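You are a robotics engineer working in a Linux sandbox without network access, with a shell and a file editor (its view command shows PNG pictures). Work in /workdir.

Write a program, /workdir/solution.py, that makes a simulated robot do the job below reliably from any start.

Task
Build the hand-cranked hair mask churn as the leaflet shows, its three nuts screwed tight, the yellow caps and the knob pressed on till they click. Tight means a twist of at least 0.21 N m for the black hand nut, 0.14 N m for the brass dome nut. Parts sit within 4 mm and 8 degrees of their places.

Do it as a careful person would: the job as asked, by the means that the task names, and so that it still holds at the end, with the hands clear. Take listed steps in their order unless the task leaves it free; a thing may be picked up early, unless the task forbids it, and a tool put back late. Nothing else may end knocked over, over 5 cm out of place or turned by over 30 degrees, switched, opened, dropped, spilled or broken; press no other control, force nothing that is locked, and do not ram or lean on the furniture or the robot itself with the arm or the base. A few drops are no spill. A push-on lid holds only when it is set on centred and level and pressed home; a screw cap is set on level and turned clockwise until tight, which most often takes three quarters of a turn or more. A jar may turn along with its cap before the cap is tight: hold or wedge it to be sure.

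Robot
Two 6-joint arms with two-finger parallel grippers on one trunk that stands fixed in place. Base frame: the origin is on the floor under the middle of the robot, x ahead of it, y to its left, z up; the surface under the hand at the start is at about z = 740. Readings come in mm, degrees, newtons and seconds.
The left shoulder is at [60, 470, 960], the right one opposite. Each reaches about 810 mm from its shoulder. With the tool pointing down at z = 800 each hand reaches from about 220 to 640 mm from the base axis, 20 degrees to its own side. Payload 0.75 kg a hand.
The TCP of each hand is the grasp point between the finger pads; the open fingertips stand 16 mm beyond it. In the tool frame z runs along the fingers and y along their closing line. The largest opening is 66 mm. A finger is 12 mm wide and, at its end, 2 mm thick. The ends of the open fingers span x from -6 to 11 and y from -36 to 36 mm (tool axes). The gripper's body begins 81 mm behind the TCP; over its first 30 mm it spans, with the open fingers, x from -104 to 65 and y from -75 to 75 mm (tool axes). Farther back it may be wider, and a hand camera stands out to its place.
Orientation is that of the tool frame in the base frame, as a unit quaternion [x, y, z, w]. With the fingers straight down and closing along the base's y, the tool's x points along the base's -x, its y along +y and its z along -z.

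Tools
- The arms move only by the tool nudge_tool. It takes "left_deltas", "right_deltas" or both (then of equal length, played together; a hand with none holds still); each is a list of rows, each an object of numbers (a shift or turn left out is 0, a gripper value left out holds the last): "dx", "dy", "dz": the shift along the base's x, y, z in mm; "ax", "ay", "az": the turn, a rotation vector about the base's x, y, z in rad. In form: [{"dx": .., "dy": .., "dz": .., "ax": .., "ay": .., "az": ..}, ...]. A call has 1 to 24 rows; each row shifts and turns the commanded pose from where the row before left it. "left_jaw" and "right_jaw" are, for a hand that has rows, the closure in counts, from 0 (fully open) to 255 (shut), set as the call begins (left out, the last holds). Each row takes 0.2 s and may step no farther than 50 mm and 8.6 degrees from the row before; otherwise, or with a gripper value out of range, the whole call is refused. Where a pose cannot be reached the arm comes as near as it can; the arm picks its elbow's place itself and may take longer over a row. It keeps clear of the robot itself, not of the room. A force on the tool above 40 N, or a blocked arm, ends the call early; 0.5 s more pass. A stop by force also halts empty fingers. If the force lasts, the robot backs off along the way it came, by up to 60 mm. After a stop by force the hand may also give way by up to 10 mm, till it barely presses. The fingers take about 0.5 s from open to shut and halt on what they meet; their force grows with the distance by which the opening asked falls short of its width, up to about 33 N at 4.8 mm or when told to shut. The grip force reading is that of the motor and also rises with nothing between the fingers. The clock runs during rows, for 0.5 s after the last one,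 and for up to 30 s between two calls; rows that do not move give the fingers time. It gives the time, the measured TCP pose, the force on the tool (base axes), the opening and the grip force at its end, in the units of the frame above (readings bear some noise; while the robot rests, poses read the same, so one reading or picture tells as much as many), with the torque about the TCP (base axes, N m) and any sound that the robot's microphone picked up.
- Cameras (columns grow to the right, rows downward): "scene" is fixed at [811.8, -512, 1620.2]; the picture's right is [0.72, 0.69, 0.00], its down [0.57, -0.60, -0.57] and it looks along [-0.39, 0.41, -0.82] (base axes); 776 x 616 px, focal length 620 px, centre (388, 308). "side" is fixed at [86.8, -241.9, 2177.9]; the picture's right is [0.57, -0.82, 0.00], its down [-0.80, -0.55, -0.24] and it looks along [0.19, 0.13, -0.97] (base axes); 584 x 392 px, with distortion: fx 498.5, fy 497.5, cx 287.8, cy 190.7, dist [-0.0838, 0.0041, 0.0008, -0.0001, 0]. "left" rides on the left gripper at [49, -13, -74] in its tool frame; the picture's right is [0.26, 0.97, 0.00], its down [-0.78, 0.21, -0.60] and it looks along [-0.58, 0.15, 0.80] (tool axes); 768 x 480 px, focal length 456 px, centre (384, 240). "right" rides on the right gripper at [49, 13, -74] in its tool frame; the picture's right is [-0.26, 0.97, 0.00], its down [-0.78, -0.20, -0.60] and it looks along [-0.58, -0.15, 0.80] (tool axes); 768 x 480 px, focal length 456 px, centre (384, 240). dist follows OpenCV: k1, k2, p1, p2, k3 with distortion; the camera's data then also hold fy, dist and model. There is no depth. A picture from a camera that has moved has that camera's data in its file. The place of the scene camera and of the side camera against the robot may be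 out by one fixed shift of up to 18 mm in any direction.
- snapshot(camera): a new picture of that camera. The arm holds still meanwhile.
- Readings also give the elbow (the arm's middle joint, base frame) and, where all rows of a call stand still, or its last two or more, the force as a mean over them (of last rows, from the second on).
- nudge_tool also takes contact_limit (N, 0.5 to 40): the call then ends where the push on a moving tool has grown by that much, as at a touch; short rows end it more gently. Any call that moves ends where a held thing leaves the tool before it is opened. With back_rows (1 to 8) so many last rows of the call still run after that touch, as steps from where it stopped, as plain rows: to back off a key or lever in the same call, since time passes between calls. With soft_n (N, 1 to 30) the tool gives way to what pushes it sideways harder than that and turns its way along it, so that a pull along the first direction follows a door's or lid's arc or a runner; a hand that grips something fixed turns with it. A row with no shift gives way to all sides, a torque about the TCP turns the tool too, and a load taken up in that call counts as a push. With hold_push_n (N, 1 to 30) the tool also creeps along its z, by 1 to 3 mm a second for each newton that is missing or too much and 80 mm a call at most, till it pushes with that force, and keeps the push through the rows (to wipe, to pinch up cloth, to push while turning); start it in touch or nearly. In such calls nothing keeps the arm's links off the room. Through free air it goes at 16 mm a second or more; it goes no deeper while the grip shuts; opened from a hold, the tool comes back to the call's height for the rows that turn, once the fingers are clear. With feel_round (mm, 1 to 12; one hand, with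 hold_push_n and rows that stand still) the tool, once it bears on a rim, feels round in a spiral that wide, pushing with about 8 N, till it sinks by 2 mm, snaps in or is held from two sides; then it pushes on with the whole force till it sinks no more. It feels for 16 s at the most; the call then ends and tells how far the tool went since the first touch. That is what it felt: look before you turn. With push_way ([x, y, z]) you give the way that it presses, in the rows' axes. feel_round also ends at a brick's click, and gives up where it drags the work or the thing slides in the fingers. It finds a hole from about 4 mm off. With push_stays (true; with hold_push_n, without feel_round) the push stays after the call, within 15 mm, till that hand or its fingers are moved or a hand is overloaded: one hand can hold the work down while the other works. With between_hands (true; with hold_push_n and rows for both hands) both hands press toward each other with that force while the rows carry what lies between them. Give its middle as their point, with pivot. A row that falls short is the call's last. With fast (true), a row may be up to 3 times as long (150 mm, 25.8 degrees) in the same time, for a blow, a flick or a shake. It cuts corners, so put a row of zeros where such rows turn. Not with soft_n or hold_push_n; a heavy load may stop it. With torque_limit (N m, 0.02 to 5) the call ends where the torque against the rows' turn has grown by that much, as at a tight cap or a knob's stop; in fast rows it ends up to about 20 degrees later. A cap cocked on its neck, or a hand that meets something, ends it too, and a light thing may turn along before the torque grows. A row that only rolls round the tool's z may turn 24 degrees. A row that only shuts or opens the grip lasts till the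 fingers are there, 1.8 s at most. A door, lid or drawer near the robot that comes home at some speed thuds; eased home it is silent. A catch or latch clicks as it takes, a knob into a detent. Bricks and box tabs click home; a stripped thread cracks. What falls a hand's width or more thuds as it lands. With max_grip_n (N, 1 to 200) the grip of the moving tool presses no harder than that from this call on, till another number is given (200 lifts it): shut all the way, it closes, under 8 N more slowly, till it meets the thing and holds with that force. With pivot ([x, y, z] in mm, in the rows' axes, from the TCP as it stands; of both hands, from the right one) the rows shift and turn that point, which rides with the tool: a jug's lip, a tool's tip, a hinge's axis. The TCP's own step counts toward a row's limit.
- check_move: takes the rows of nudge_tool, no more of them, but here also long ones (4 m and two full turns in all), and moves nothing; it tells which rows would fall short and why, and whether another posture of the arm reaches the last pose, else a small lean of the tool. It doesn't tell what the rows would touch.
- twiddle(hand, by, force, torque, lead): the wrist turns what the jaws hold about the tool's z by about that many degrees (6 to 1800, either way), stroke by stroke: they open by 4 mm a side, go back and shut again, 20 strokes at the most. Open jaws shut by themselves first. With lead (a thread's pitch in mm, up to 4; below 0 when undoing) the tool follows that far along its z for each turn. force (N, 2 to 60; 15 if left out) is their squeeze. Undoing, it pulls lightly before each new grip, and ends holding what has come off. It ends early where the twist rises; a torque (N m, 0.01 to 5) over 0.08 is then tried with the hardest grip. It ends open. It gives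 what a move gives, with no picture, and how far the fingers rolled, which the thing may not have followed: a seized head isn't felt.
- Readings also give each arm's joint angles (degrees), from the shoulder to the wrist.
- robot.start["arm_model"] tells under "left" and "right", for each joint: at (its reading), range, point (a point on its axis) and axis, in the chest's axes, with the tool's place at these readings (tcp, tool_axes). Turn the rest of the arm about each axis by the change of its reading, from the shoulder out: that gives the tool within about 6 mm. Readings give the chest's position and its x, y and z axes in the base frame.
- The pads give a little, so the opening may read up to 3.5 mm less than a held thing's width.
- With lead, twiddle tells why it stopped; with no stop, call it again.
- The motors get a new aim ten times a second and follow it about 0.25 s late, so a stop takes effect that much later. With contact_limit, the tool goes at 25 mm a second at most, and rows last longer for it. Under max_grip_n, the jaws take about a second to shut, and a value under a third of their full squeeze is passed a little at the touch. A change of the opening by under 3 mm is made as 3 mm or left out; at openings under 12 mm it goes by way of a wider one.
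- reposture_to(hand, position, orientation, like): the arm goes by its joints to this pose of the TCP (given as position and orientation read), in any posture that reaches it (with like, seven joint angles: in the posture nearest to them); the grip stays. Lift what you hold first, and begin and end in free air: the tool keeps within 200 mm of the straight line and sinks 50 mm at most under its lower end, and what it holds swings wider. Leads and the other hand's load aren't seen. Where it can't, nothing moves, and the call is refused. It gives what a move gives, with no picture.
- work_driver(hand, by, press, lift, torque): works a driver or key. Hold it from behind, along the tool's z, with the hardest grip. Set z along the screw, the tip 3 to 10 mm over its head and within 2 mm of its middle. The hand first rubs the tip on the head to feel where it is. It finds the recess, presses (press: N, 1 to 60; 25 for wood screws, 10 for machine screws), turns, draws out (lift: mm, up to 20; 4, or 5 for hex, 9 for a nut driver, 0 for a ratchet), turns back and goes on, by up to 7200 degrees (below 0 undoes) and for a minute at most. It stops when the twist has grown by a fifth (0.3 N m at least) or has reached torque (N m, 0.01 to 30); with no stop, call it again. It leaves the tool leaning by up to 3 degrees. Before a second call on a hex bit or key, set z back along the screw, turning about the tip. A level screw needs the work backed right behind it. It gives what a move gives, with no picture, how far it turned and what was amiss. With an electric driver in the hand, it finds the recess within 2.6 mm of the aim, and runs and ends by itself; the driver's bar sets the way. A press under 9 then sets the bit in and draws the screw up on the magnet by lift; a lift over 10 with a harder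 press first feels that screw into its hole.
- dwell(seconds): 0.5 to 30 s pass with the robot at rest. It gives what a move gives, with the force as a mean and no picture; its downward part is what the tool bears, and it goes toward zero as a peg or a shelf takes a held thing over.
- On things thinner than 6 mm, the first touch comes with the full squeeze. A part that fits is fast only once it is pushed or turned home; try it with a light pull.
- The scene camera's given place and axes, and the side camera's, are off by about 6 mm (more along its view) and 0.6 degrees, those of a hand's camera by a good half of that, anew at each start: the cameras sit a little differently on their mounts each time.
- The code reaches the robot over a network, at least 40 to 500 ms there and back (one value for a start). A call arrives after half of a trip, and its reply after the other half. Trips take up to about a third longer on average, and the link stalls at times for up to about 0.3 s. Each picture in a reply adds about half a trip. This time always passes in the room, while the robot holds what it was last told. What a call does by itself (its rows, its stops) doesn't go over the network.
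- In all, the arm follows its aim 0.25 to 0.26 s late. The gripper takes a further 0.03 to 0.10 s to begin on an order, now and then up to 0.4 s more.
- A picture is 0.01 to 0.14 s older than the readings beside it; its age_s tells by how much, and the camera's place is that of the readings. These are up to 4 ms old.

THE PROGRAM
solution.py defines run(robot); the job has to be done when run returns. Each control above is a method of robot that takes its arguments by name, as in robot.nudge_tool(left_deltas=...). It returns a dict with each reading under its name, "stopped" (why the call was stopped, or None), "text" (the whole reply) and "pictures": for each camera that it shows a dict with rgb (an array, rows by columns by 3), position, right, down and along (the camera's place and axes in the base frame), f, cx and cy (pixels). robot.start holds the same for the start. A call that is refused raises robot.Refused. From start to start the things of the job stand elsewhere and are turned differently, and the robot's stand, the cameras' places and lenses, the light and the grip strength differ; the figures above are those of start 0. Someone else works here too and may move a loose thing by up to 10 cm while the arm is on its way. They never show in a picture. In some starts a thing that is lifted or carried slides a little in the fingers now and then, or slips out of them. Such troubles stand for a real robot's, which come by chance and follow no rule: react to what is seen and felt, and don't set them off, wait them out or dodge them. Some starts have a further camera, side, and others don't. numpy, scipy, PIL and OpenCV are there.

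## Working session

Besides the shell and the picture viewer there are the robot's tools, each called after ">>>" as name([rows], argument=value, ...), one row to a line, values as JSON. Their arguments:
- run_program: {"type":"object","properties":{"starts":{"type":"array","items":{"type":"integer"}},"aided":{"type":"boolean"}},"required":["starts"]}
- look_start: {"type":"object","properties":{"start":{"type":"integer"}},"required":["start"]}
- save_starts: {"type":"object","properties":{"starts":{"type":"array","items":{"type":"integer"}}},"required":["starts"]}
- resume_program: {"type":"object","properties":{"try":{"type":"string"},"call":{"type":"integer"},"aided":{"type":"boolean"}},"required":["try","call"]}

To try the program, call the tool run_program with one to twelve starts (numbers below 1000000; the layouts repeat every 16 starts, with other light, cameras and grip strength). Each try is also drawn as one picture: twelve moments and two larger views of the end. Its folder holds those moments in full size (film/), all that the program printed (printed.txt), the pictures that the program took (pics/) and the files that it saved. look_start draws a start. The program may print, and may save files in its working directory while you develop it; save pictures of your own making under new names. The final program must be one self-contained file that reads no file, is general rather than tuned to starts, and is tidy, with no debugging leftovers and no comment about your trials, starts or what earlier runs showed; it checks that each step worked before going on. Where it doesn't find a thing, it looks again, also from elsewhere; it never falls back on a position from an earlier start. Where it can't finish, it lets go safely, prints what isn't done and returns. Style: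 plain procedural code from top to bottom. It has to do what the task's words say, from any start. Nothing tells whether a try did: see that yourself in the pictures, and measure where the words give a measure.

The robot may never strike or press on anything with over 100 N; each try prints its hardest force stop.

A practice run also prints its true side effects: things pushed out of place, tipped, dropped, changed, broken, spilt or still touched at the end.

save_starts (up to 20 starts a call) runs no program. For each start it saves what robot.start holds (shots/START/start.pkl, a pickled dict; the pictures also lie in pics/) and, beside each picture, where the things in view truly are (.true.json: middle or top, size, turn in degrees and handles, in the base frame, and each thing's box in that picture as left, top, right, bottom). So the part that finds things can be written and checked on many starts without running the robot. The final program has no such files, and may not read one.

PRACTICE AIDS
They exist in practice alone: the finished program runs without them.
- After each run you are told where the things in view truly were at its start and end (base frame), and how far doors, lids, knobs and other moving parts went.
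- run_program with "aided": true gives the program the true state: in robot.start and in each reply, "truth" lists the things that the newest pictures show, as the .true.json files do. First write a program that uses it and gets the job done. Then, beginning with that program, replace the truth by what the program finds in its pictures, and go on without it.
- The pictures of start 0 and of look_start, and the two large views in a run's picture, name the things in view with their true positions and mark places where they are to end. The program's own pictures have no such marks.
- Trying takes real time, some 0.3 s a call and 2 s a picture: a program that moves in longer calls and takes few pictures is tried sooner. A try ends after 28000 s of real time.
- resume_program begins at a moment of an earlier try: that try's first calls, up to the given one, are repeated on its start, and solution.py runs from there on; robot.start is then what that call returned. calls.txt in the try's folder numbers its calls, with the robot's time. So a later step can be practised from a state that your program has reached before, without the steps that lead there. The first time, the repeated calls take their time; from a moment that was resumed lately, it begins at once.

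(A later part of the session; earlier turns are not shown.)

```bash
cd /workdir; cat src/s3*.py src/s5*.py src/sb*.py; cat dev/t_cast.py dev/t_find.py
```

```text
# ---------------------------------------------------------------- fitting shapes to pictures

# How far, in pixels, a fit looks for edges in one round after another: from a fair guess, and in a view from close by.
FINE, CLOSE = (4, 3, 2, 1.5, 1.2), (9, 7, 5, 3, 2, 1.5)


def hidden(solids, P, eye):
    """Which of the points P the solids hide from the eye (all in their frame)."""
    D = eye - P
    D[np.abs(D) < 1e-9] = 1e-9
    out = np.zeros(len(P), bool)
    for s in solids:
        if 'rod' in s:
            continue
        ta = (s['z0'] + .15 + .7 * (s['foot'] or 0) - P[:, 2]) / D[:, 2]
        tb = (s['z1'] - .15 - .7 * (s['top'] or 0) - P[:, 2]) / D[:, 2]
        ta, tb = np.maximum(np.minimum(ta, tb), 0), np.minimum(np.maximum(ta, tb), 1)
        i = np.flatnonzero((tb > ta) & ~out)
        if not len(i):
            continue
        A, B = P[i, :2] + ta[i, None] * D[i, :2], P[i, :2] + tb[i, None] * D[i, :2]
        if 'mask' in s:
            Q = A[:, None] + np.linspace(0, 1, 11)[:, None] * (B - A)[:, None]
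            Q = np.clip((Q - s['low']) * s['scale'] + .5, 0, np.array(s['mask'].shape[::-1]) - 1).astype(int)
            out[i] = s['mask'][Q[..., 1], Q[..., 0]].any(1)
        else:
            A, B = A - s['outline']['centre'], B - s['outline']['centre']
            E = B - A
            t = np.clip(-(A * E).sum(1) / ((E * E).sum(1) + 1e-9), 0, 1)
            hit = norm(A + t[:, None] * E) < s['outline']['r'] - .15 - .3 * (s['top'] or 0)
            for hole in s['holes']:
                hit &= np.maximum(norm(A), norm(B)) > hole['r'] + .15
            out[i] = hit
    return out


def line_edge(a, b, outward):
    k = int(np.clip(norm(b - a) / 1.2, 1, 36))
    return np.c_[a + (np.arange(k)[:, None] + .5) / k * (b - a), np.tile(np.r_[unit(b - a), outward, 1], (k, 1))]


def rim_edge(outline, z, up, rounding, eye, side=1):
    """Edge points round the top (up = 1) or the underside (up = -1) of an outline, or of a hole (side = -1)."""
    p, n = outline['p'], outline['n'] * side
    rise = (eye[2] - z) * up
    a = np.arctan2(((p - eye[:2]) * n).sum(1) * np.sign(rise), abs(rise))
    zero = np.zeros(len(p))
    rows = np.c_[p - n * rounding * (1 - np.cos(a))[:, None], z - up * rounding * (1 - np.sin(a)),
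                 -n[:, 1], n[:, 0], zero, n * np.cos(a)[:, None], up * np.sin(a), a > 0]
    return rows[a > 0] if rounding else rows


def edges(solids, eye):
    """The edges seen from the eye, in rows: point, tangent, direction out of the material, is it a contour, solid's number."""
    found = []
    for number, s in enumerate(solids):
        rows = []
        if 'rod' in s:
            a, b = s['rod']
            side = unit(np.cross(b - a, eye - a)) * s['r']
            rows = [line_edge(a + d, b + d, d) for d in (side, -side)]
        else:
            o = s['outline']
            for z, up, rounding in ((s['z1'], 1, s['top']), (s['z0'], -1, s['foot'])):
                if rounding is not None:
                    rows.append(rim_edge(o, z, up, rounding, eye))
                    rows += [rim_edge(hole, z, up, 0, eye, -1) for hole in s['holes']]
            low, high = s['z0'] + (s['foot'] or 0), s['z1'] - (s['top'] or 0)
            if high - low > 2.5 and 'r' in o and norm(eye[:2] - o['centre']) > o['r']:
                d = eye[:2] - o['centre']
                for a in np.arctan2(d[1], d[0]) + np.array([-1, 1]) * np.arccos(o['r'] / norm(d)):
                    n = np.array([np.cos(a), np.sin(a), 0])
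                    p = np.r_[o['centre'], 0] + o['r'] * n
                    rows.append(line_edge(p + low * UP, p + high * UP, n))
            elif high - low > 2.5 and len(o.get('corners', ())) == 4 and not s['top']:
                rows += [line_edge(np.r_[c, low], np.r_[c, high], np.r_[c, 0]) for c in o['corners']]
        rows = np.vstack(rows or [np.zeros((0, 10))])
        found.append(np.c_[rows, np.full(len(rows), number)])
    found = np.vstack(found)
    return found[~hidden(solids, found[:, :3], eye)]


def project(view, points):
    Y = (points - view['T'][:3, 3]) @ view['T'][:3, :3]
    return Y[..., :2] / np.maximum(Y[..., 2:], 1) * view['f'] + view['centre']


def ray(view, pixel):
    d = (np.asarray(pixel) - view['centre']) / view['f']
    return np.concatenate([d, np.ones_like(d[..., :1])], -1) @ view['T'][:3, :3].T


def on_level(view, pixel, z):
    d, eye = ray(view, pixel), view['T'][:3, 3]
    return eye + d * (z - eye[2]) / np.minimum(d[..., 2:], -1e-3)


def in_picture(view, uv):
    height, width = view['free'].shape
    ok = (uv[:, 0] > 4) & (uv[:, 0] < width - 5) & (uv[:, 1] > 4) & (uv[:, 1] < height - 5)
    ok[ok] = view['free'][uv[ok, 1].astype(int), uv[ok, 0].astype(int)]
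    return ok


def outline(view, part, others=()):
    """The edge points of a part that show in a view, with their pixels and outward normals in the picture."""
    eye, T = view['T'][:3, 3], part['T']
    E = edges(part['solids'], apply(inverse(T), eye))
    W = apply(T, E[:, :3])
    uv = project(view, W)
    ok = in_picture(view, uv) & ((W - eye) @ view['T'][:3, 2] > 20)
    sight = unit(W - eye)
    for other in others:
        near = ok & (norm(np.cross(sight, middle(other) - eye)) < other['size'])
        if near.any() and other['T'] is not T:
            back = inverse(other['T'])
            ok[near] = ~hidden(other['solids'], apply(back, W[near]), apply(back, eye))
    E, W, uv = E[ok], W[ok], uv[ok]
    n = unit(project(view, W + .1 * E[:, 3:6] @ T[:3, :3].T) - uv)[:, ::-1] * [1, -1]
    n[((project(view, W + .1 * E[:, 6:9] @ T[:3, :3].T) - uv) * n).sum(1) < 0] *= -1
    return dict(points=W, uv=uv, n=n, contour=E[:, 9] > 0, solid=E[:, 10].astype(int))


def profiles(image, uv, n, span):
    """The colours along each normal, from -span to span pixels."""
    Q = uv[:, None] + np.arange(-span, span + 1.)[:, None] * n[:, None]
    total = 0
    for side in (-1.5, 0, 1.5):
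        R = (Q + side * (n[:, ::-1] * [1, -1])[:, None]).astype(np.float32)
        total = total + cv2.remap(image, R[..., 0], R[..., 1], cv2.INTER_LINEAR, borderMode=cv2.BORDER_REPLICATE)
    return total / 3


def seek(view, line, reach):
    """For each edge point, the offset along its normal to the likeliest edge in the picture, and that edge's strength."""
    span = int(2 * reach) + 3
    colours = profiles(view['image'], line['uv'], line['n'], span)
    step = (colours[:, 2:] - colours[:, :-2]) / (2 * colours.mean(1, keepdims=True) + 16)
    grey = step.mean(2, keepdims=True)
    g = np.sqrt(grey[..., 0] ** 2 + 5 * ((step - grey) ** 2).sum(2))
    offsets = np.arange(2 - span, span - 1)
    middle = g[:, 1:-1]
    peak = (middle >= g[:, 2:]) & (middle > g[:, :-2])
    k = np.argmax(peak * middle ** 2 / (middle ** 2 + .06 ** 2) * np.exp(-.5 * (offsets / reach) ** 2), 1)
    i = np.arange(len(k))
    a, b, c = g[i, k], g[i, k + 1], g[i, k + 2]
    return offsets[k] + np.clip((a - c) / np.minimum(2 * (a - 2 * b + c), -1e-6), -.5, .5), peak[i, k] * b * b / (b * b + .03 ** 2)


def edge_maps(view):
    """How clearly the picture has an edge at each pixel, for eight directions of its normal."""
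    if 'maps' not in view:
        mix = np.float32([[1 / 3, 1 / 3, 1 / 3], [1.6, -1.6, 0], [.9, .9, -1.8]])
        image = cv2.transform(np.log(view['image'] + 8), mix)
        gx, gy = (cv2.Sobel(image, cv2.CV_32F, dx, 1 - dx, scale=1 / 8) for dx in (1, 0))
        xx, xy, yy = (gx * gx).sum(2), (gx * gy).sum(2), (gy * gy).sum(2)
        maps = [np.maximum(np.cos(a) * (xx - yy) + 2 * np.sin(a) * xy, 0) / (xx + yy + .03 ** 2) for a in np.arange(8) * np.pi / 4]
        view['maps'] = np.float16([cv2.GaussianBlur(np.float32(m), (0, 0), 1.2) * view['free'] for m in maps])
    return view['maps']


def sensitivity(view, line, about):
    """How far each edge point moves along its normal for a twist about a point."""
    R, n = view['T'][:3, :3], line['n']
    Y = (line['points'] - view['T'][:3, 3]) @ R
    pull = (np.c_[n, -(n * Y[:, :2]).sum(1) / Y[:, 2]] * view['f'] / Y[:, 2:]) @ R.T
    return np.c_[pull, np.cross(line['points'] - about, pull)]


def fit(views, parts, about, spread, others=(), start=np.eye(4), reaches=FINE):
    """Moves a rigid group of parts onto the edges in the views.

    spread holds the uncertainty of the parts' poses as a twist about a point. Gives the motion, the share of the edge points
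    that lie on an edge, their number, and the information on the twist.
    """
    prior = np.diag(np.asarray(spread, float) ** -2) if np.ndim(spread) == 1 else spread
    motion, share, count, information = start, 0., 0, np.zeros((6, 6))
    for reach in reaches:
        group = [moved(part, motion) for part in parts]
        centre = apply(motion, about)
        rows = []
        for view in views:
            for part in group:
                line = outline(view, part, [*group, *others])
                if len(line['uv']):
                    rows.append(np.c_[sensitivity(view, line, centre), np.transpose(seek(view, line, reach)), line['contour']])
        if not rows:
            return motion, 0., 0, information
        rows = np.vstack(rows)
        A, offset, strength, contour = rows[:, :6], rows[:, 6], rows[:, 7], rows[:, 8]
        so_far, x = untwist(motion, about), np.zeros(6)
        for _ in range(5):
            weight = strength * (1 + contour) / (1 + ((offset - A @ x) / (.5 * reach)) ** 2) ** 2 / (2 * reach ** 2)
            information = A.T @ (A * weight[:, None])
            x = np.linalg.solve(information + prior, A.T @ (weight * offset) - prior @ so_far)
        motion = twist(x, centre) @ motion
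        share = np.average(strength * np.exp(-.5 * (offset - A @ x) ** 2), weights=1 + contour)
        count = len(rows)
    return motion, share, count, information
# ---------------------------------------------------------------- calibrating the arms

TABLE, MAT = 740., 748.
FLAT = np.array([30, 30, .05, .0005, .0005, .1])
ERROR_SPREAD = np.r_[np.array([.7, .5, .5, 2.2, 1.5, 2.5]) * DEG, 4, 2.5, 1.7, .005, .006, .003]
VIEW_SPREAD = np.array([.4, .4, .4, .001, .001, .001])


def aim_view(view, residue=np.zeros(6)):
    """Sets a view's pose from its joint readings and the arm's present error figures."""
    view['tool'] = tool_at(view['hand'], view['q'])
    T = view['tool'] @ arms[view['hand']]['mount']
    view['T'] = twist(residue, T[:3, 3]) @ T


def calibrate(views, parts, reaches):
    """Adjusts the arms' error figures and the places of flat-standing parts till the outlines lie on the edges in all views."""
    first_view = 24 + 6 * len(parts)
    spread = np.concatenate([ERROR_SPREAD] * 2 + [FLAT] * len(parts) + [VIEW_SPREAD] * len(views))
    x = np.r_[arms['left']['errors'], arms['right']['errors'], np.zeros(len(spread) - 24)]
    for reach in reaches:
        H, g = np.diag(spread ** -2), -x / spread ** 2
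        for j, view in enumerate(views):
            hand, eye = view['hand'], view['T'][:3, 3]
            _, points, axes = chain(hand, view['q'] + arms[hand]['offsets'])
            points, axes = np.vstack([points, [SHOULDER[hand]] * 3]), np.vstack([axes, np.eye(3)])
            carry = np.insert(np.c_[np.cross(axes, eye - points), axes], [6] * 3, np.eye(3, 6), 0).T
            for i, part in enumerate(parts):
                line = outline(view, part, parts)
                if len(line['uv']) > 10:
                    offset, strength = seek(view, line, reach)
                    by_camera = -sensitivity(view, line, eye)
                    A = np.c_[by_camera @ carry, sensitivity(view, line, part['T'][:3, 3]), by_camera]
                    weight = strength * (1 + line['contour']) / (1 + (offset / reach) ** 2) ** 2 / (2 * reach ** 2)
                    k = np.r_[np.arange(12) + 12 * (hand == 'right'), np.arange(6) + 24 + 6 * i, np.arange(6) + first_view + 6 * j]
                    H[np.ix_(k, k)] += A.T @ (A * weight[:, None])
                    g[k] += A.T @ (weight * offset)
        step = np.linalg.solve(H, g)
        x += step
        set_errors('left', x[:12].copy())
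        set_errors('right', x[12:24].copy())
        for part, change in zip(parts, step[24:].reshape(-1, 6)):
            part['T'] = twist(change, part['T'][:3, 3]) @ part['T']
        for view, residue in zip(views, x[first_view:].reshape(-1, 6)):
            aim_view(view, residue)
            view['residue'] = residue
# ---------------------------------------------------------------- the job

ATTEMPTS = 6


def persist(action, *arguments):
    """Tries an action again, after putting things right, when it does not work out."""
    for attempt in range(ATTEMPTS):
        try:
            if attempt:
                recover()
            return action(*arguments)
        except Exception as trouble:
            print(f'Trouble: {trouble}.')
            reason = trouble
    raise reason


def run(robot):
    global link
    link = robot
    start_arms()
    left = list(STEPS)
    try:
        persist(survey)
        persist(centre_base)
        while left:
            persist(install, *left[0])
            del left[0]
    except Exception as trouble:
        print(f'Giving up, since {trouble}. Not built on: {", ".join(step[0] for step in left)}.')
    for attempt in range(4):
        try:
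            free_hands(anywhere=attempt > 1)
            break
        except Exception as trouble:
            print(f'Trouble: {trouble}.')
    if not left:
        print('The churn is built.')
from lib import *
seen={}
for d in sorted(glob.glob('/workdir/runs/0*')):
    if os.path.exists(d+'/looks.pkl') and d.split('/')[-1]>='012': seen.setdefault(start_of(d),d)
out={}
for s,d in seen.items():
    try: L=looks(d)[:20]
    except Exception as e: print(d,e); continue
    if len(L)<20 or [l['hand'] for l in L]!=['left']*10+['right']*10: print('skip',d,len(L)); continue
    reset(); V=[view_of(l) for l in L]; mat=true_parts(s)[0]; txt=''
    for h in SIDE:
        own=[v for v in V if v['hand']==h]; measure_cast(h,own); T=[];W=[]
        for v in own:
            P=np.dstack([GRID,np.full(GRID.shape[:2],MAT)]).reshape(-1,3); uv=project(v,P); ok=in_picture(v,uv)
            c=v['image'][uv[ok,1].astype(int),uv[ok,0].astype(int)]; T.append(c); W.append(P[ok])
        c=np.vstack(T); W=np.vstack(W); logs=np.log(c+6); t=logs[:,:2]-logs[:,1:]-COLOURS['mat'][0][:2]
        loc=np.abs(apply(inverse(mat['T']),W)[:,:2]); on=(loc<[380,140]).all(1); tab=(loc[:,0]>420)&(loc[:,0]<520)&(loc[:,1]<170)
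        txt+=f" | {h} est {arms[h]['cast']} mat {np.median(t[on],0)} g{np.median(c[on]):.0f} table-mat {np.median(t[tab],0)-np.median(t[on],0)}"
        out[s,h]=np.median(t[on],0)
    print(s,txt,flush=True)
pickle.dump((seen,out),open('/tmp/casts.pkl','wb'))
from lib import *
import time
def whole(r,verbose=True):
    t0=time.time(); V=load_survey(r); things.clear()
    for h in SIDE: measure_cast(h,[v for v in V if v['hand']==h])
    things['mat']=mat=find_mat(V)
    for names in (['base','bridge'],['pot','bar','big gear','sleeve']):
        find_all(V,names); calibrate(V,[p for p in things.values() if lean(p['T'])<.02],(6,5,4,3,2,2,1.5))
    find_all(V,['knob','bush','cap','dome nut','nut','gear']); find_all(V,['crank','paddle','collar'])
    TR=truth(start_of(r)); s=''
    for n,k in KINDS.items():
        F=of_kind(n)
        if n=='mat': continue
        if len(F)<k['count']: s+=f' MISSING {n}'
        for f in F:
            if f['score']<.55 or verbose: s+=f" [{n} {f['score']:.2f} t{lean(f['T'])/DEG:.0f}]"
        for x in TR:
            if NAME[x['name']]==n and F:
                f=min(F,key=lambda f:norm(middle(f)-x['centre'])); d=middle(f)-x['centre']
                if n=='base': off=d
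                ye=wrap(heading(f['T'])/DEG-x['yaw']-180*(n in('base','bridge')),k['period']) if k['period'] and x['tilt']<40 else 0
                if norm(d-off)>4 or abs(lean(f['T'])/DEG-x['tilt'])>5 or abs(ye)>4: s+=f" BAD {n} {(d-off).round(0)} t{lean(f['T'])/DEG:.0f}/{x['tilt']} y{ye:.0f}"
    print(start_of(r),round(time.time()-t0),s,flush=True)
    pickle.dump({k:(p['name'],p['T']) for k,p in things.items()},open(r+'/found.pkl','wb'))
    pickle.dump({h:{k:arms[h][k] for k in('errors','mount','cast')} for h in SIDE},open(r+'/cal.pkl','wb'))
    return V
if __name__=='__main__':
    for i in sys.argv[1:]: V=whole(surveys()[int(i)],len(sys.argv)==2)
    grid([draw(V[j],list(things.values())) for j in (1,8,11,18)],2)
```

```bash
cd /workdir; cat dev/lib.py; cat dev/b.sh; cat dev/x20.py; ls dev/hook*; grep -E "heard|torque_limit': 0.(3|22)" runs/047_start64/log.txt | cut -c1-220
```

```text
import sys,pickle,json,glob; sys.path.insert(0,'/workdir/dev')
import churn as C
from churn import *
from PIL import Image
np.set_printoptions(linewidth=200,suppress=True,precision=2)
def reset():
    for h in SIDE: arms[h]=dict(mount=MOUNT[h],slack=np.zeros(6),held=None,width=66); set_errors(h,np.zeros(12))
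reset()
def looks(run):
    """records of a run made with hook.py, each with its picture"""
    d=glob.glob(f'/workdir/runs/{run}*')[0] if not run.startswith('/') else run
    L=pickle.load(open(d+'/looks.pkl','rb')); fs=sorted((f for f in glob.glob(d+'/pics/*.png') if f.endswith(('left.png','right.png')) and not f.split('/')[-1].startswith('000_')),key=lambda f:int(f.split('/')[-1].split('_')[0]))
    for l,f in zip(L,fs[len(fs)-len(L):]): l['file']=f
    return L
def old(run):
    out=[]
    for s in pickle.load(open(f'/workdir/runs/{run}/shots.pkl','rb')):
        h=s['cam']; p=s['pic']; u,_,vt=np.linalg.svd(np.transpose([p['right'],p['down'],p['along']]))
        out.append(dict(hand=h,read=solve_chain(h,pose(u@vt,p['position'])@inverse(MOUNT[h])),width=s['r'][h+'_width'],tag=s['tag'],rgb=p['rgb']))
    return out
def view_of(l,logged=False):
    h=l['hand']; a=arms[h]
    if logged: set_errors(h,l['errors']); a['mount']=l['mount']
    a['width']=l['width']; a['q']=l['read']; a['T']=tool_at(h,a['q'])
    rgb=l['rgb'] if 'rgb' in l else np.array(Image.open(l['file']).convert('RGB'))
    v=make_view(h,dict(rgb=rgb,f=455.9,cx=384,cy=240)); v['rgb']=rgb; v['tag']=l['tag']; return v
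def draw(v,items,gain=.7,scale=1,crop=None,dot=True):
    im=((v['rgb']/255.)**gain*255).astype(np.uint8); im=cv2.resize(im,None,fx=scale,fy=scale,interpolation=cv2.INTER_CUBIC); pts=[]
    for part in items:
        uv=outline(v,part,items)['uv']; pts.append(uv)
        for u in uv: cv2.circle(im,tuple(np.round(((u+.5)*scale-.5)*8).astype(int)),4,(255,0,255),-1,cv2.LINE_AA,3)
    if crop:
        uv=pts[0] if len(pts[0]) else np.array([[384,240.]]); c=((uv.min(0)+uv.max(0))/2*scale).astype(int); im=np.pad(im,((crop,crop),(crop,crop),(0,0)))[c[1]+crop//2:c[1]+crop//2+crop,c[0]+crop//2:c[0]+crop//2+crop]
    return np.ascontiguousarray(im)
def grid(ims,cols,out='/tmp/a.png'):
    ims=list(ims); ims+=[ims[0]*0]*(-len(ims)%cols); Image.fromarray(np.vstack([np.hstack(ims[i:i+cols]) for i in range(0,len(ims),cols)])).save(out)
def truth(start): return json.load(open(f'/workdir/shots/{start%16}/pics/000_scene.true.json'))['things']
def dims_step(build,par,obs,free,reach=1.5,prior=.7,eps=.1,par0=None,spread=(3,3,3,.05,.05,.05)):
    """one Gauss-Newton step on dimensions; obs: list of [view, T, others]; each view's pose is free"""
    keys=list(free); sh=kind('x','',build(par)); alt=[kind('x','',build({**par,k:par[k]+eps})) for k in keys]; H=np.eye(len(keys))/prior**2; g=np.zeros(len(keys)); qs=[]
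    if par0: g-=np.array([par[k]-par0[k] for k in keys])/prior**2
    for o in obs:
        v,T=o[0],o[1]; others=o[2] if len(o)>2 else ()
        m,q,n,_=fit([v],[dict(sh,T=T)],T[:3,3],spread,others,reaches=(reach,reach)); o[1]=T=m@T; qs.append(q)
        L=outline(v,dict(sh,T=T),others)
        if len(L['uv'])<20: continue
        d,s=seek(v,L,reach); A=sensitivity(v,L,T[:3,3]); B=[]
        for a in alt:
            M=outline(v,dict(a,T=T),others); D=norm(L['points'][:,None]-M['points'][None])+5*(L['solid'][:,None]!=M['solid'][None])+2*(1-L['n']@M['n'].T); j=D.argmin(1); ok=D[np.arange(len(j)),j]<1.2
            b=((M['uv'][j]-L['uv'])*unit(L['n']+M['n'][j])).sum(1)/eps; B.append(np.where(ok,b,0))
        B=np.array(B).T; w=s*(1+L['contour'])/(1+(d/(.5*reach))**2)**2/(2*reach**2)
        Haa=A.T@(A*w[:,None])+np.diag(np.array(spread,float)**-2); Hab=A.T@(B*w[:,None]); K=np.linalg.solve(Haa,Hab)
        H+=B.T@(B*w[:,None])-Hab.T@K; g+=B.T@(w*d)-K.T@(A.T@(w*d))
    x=np.linalg.solve(H,g); sd=np.sqrt(np.diag(np.linalg.inv(H)))
    for k,a in zip(keys,x): par[k]=round(float(par[k]+np.clip(a,-.6,.6)),3)
    return np.array(qs),dict(zip(keys,sd.round(2)))

import os
NAME={'churn base':'base','enamel pot':'pot','pivot bar':'bar','wire paddle':'paddle','black sleeve':'sleeve','brass bush':'bush','small gear':'gear','green bridge':'bridge','steel collar':'collar','big gear':'big gear','crank arm':'crank','yellow shaft cap':'cap'}
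def surveys(): return sorted(glob.glob('/workdir/runs/012_*')+glob.glob('/workdir/runs/013_*'),key=lambda r:int(r.split('start')[1])%16)
def start_of(r): return int(r.split('start')[1])
def true_parts(start,flat=True):
    out=[]
    for t in truth(start):
        k=KINDS[NAME[t['name']]]
        if t['tilt']>0.5 and flat: continue
        R=rot_z((t['yaw']+180*(k['name'] in('base','bridge')))*DEG); c=np.array(t['centre']); p=c-R@k['middle']; p[2]=t['foot_top_z'][0]; out.append(dict(k,T=pose(R,p),tilt=t['tilt'],centre=c))
    s=[t for t in truth(start) if t['name']=='black sleeve'][0]['centre']
    return [dict(KINDS['mat'],T=at(s[0]+48,s[1]-350,748,np.pi/2),tilt=0)]+out
def load_survey(r,tags=('survey',)):
    reset(); L=[l for l in looks(r) if l['tag'] in tags]; V=[view_of(l) for l in L]
    for h in SIDE: measure_mount(h,[v for v in V if v['hand']==h and v['tag']=='survey'])
    return [view_of(l) for l in L]
def load_found(r,skip=()):
    V=load_survey(r); things.clear()
    for h,c in pickle.load(open(r+'/cal.pkl','rb')).items(): arms[h].update(c); set_errors(h,c['errors'])
    for v in V: aim_view(v)
    for k,(n,T) in pickle.load(open(r+'/found.pkl','rb')).items():
        if n not in skip: things[k]=dict(KINDS[n],T=T)
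    return V
def restore(l):
    """the program's state just before a logged look was used; gives the view"""
    s=l['state']; things.clear(); things.update({k:dict(KINDS[p['name']],**p) for k,p in s['things'].items()})
    for h in SIDE: arms[h]=dict(s['arms'][h])
    rgb=np.array(Image.open(l['file']).convert('RGB')); v=make_view(l['hand'],dict(rgb=rgb,f=455.9,cx=384,cy=240)); v['rgb']=rgb; v['call']=l['call']
    a=arms[l['hand']]
    if a['held']: things[a['held']]['T']=a['T']@a['grip']
    return v
def view_at(run,call): return restore([l for l in looks(run) if l['call']==call][0])
#!/bin/sh
# usage: dev/b.sh main.py  -> dev build
cd /workdir && python3 build.py dev/hook.py dev/hook1.py dev/hook2.py "$@" && python3 -c "import solution; print('ok', solution.run)"
_run, _print = run, print
def print(*a, **k):
    if 'file' in k: return _print(*a, **k)
    import sys, traceback
    if sys.exc_info()[0] not in (None, Trouble): log('PRINT BUG', traceback.format_exc()); _print('BUG', traceback.format_exc())
    if not isinstance(a[0], int): log('PRINT', *a); a = (CALLS[0], *a)
    _print(*a)
def _a(_, r): log({k: round(float(p.get('score', 0)), 2) for k, p in things.items()}); TAG[0] = ''; _pickle.dump(state(), open('state_survey.pkl', 'wb'))
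wrap_fn('survey', _a, lambda: TAG.__setitem__(0, 'survey'))
def _a(_, r, *s): log('DONE', STEPS.index(s), s[0], f"t={LAST.get('clock', 0):.0f}", _time.strftime('%H:%M')); _pickle.dump(state(), open(f'state_{STEPS.index(s)}.pkl', 'wb'))
wrap_fn('install', _a)
def run(r):
    _run(Counted(r))
dev/hook.py
dev/hook1.py
dev/hook2.py
590   nudge_tool {'left_deltas': 24, 'torque_limit': 0.3} t=1383 l p=[441.1  82.3 876.8] F=[ 4.  -4.9  4.1] w=27.6 g=33.2 stopped in row 9 (left hand): the torque grew by the amount asked; the commanded pose is now the m
697   nudge_tool {'right_deltas': 24, 'torque_limit': 0.3} t=1626 r p=[ 475.9 -130.4  876. ] F=[4.7 3.8 3.4] w=27.6 g=33.3 stopped in row 7 (right hand): the torque grew by the amount asked; the commanded pose is now the
904   nudge_tool {'right_deltas': 10} t=2071 r p=[454.9 -28.9 891.3] F=[ 5.4  6.7 24.4] w=16.8 g=32.5  heard: snap
933   nudge_tool {'right_deltas': 10} t=2132 r p=[449.1  10.9 891.4] F=[ 5.9  6.2 21.6] w=16.8 g=32.5  heard: snap
1135   nudge_tool {'right_deltas': 24, 'torque_limit': 0.22} t=2552 r p=[ 452.6 -125.9  929.1] F=[4.  3.4 2.5] w=23.1 g=33.1 stopped in row 5 (right hand): the torque grew by the amount asked; the commanded pose is now t
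1176   nudge_tool {'right_deltas': 8} t=2648 r p=[ 405.9 -128.8  922.7] F=[ 3.9  5.4 17.6] w=20.7 g=33.2  heard: snap
```

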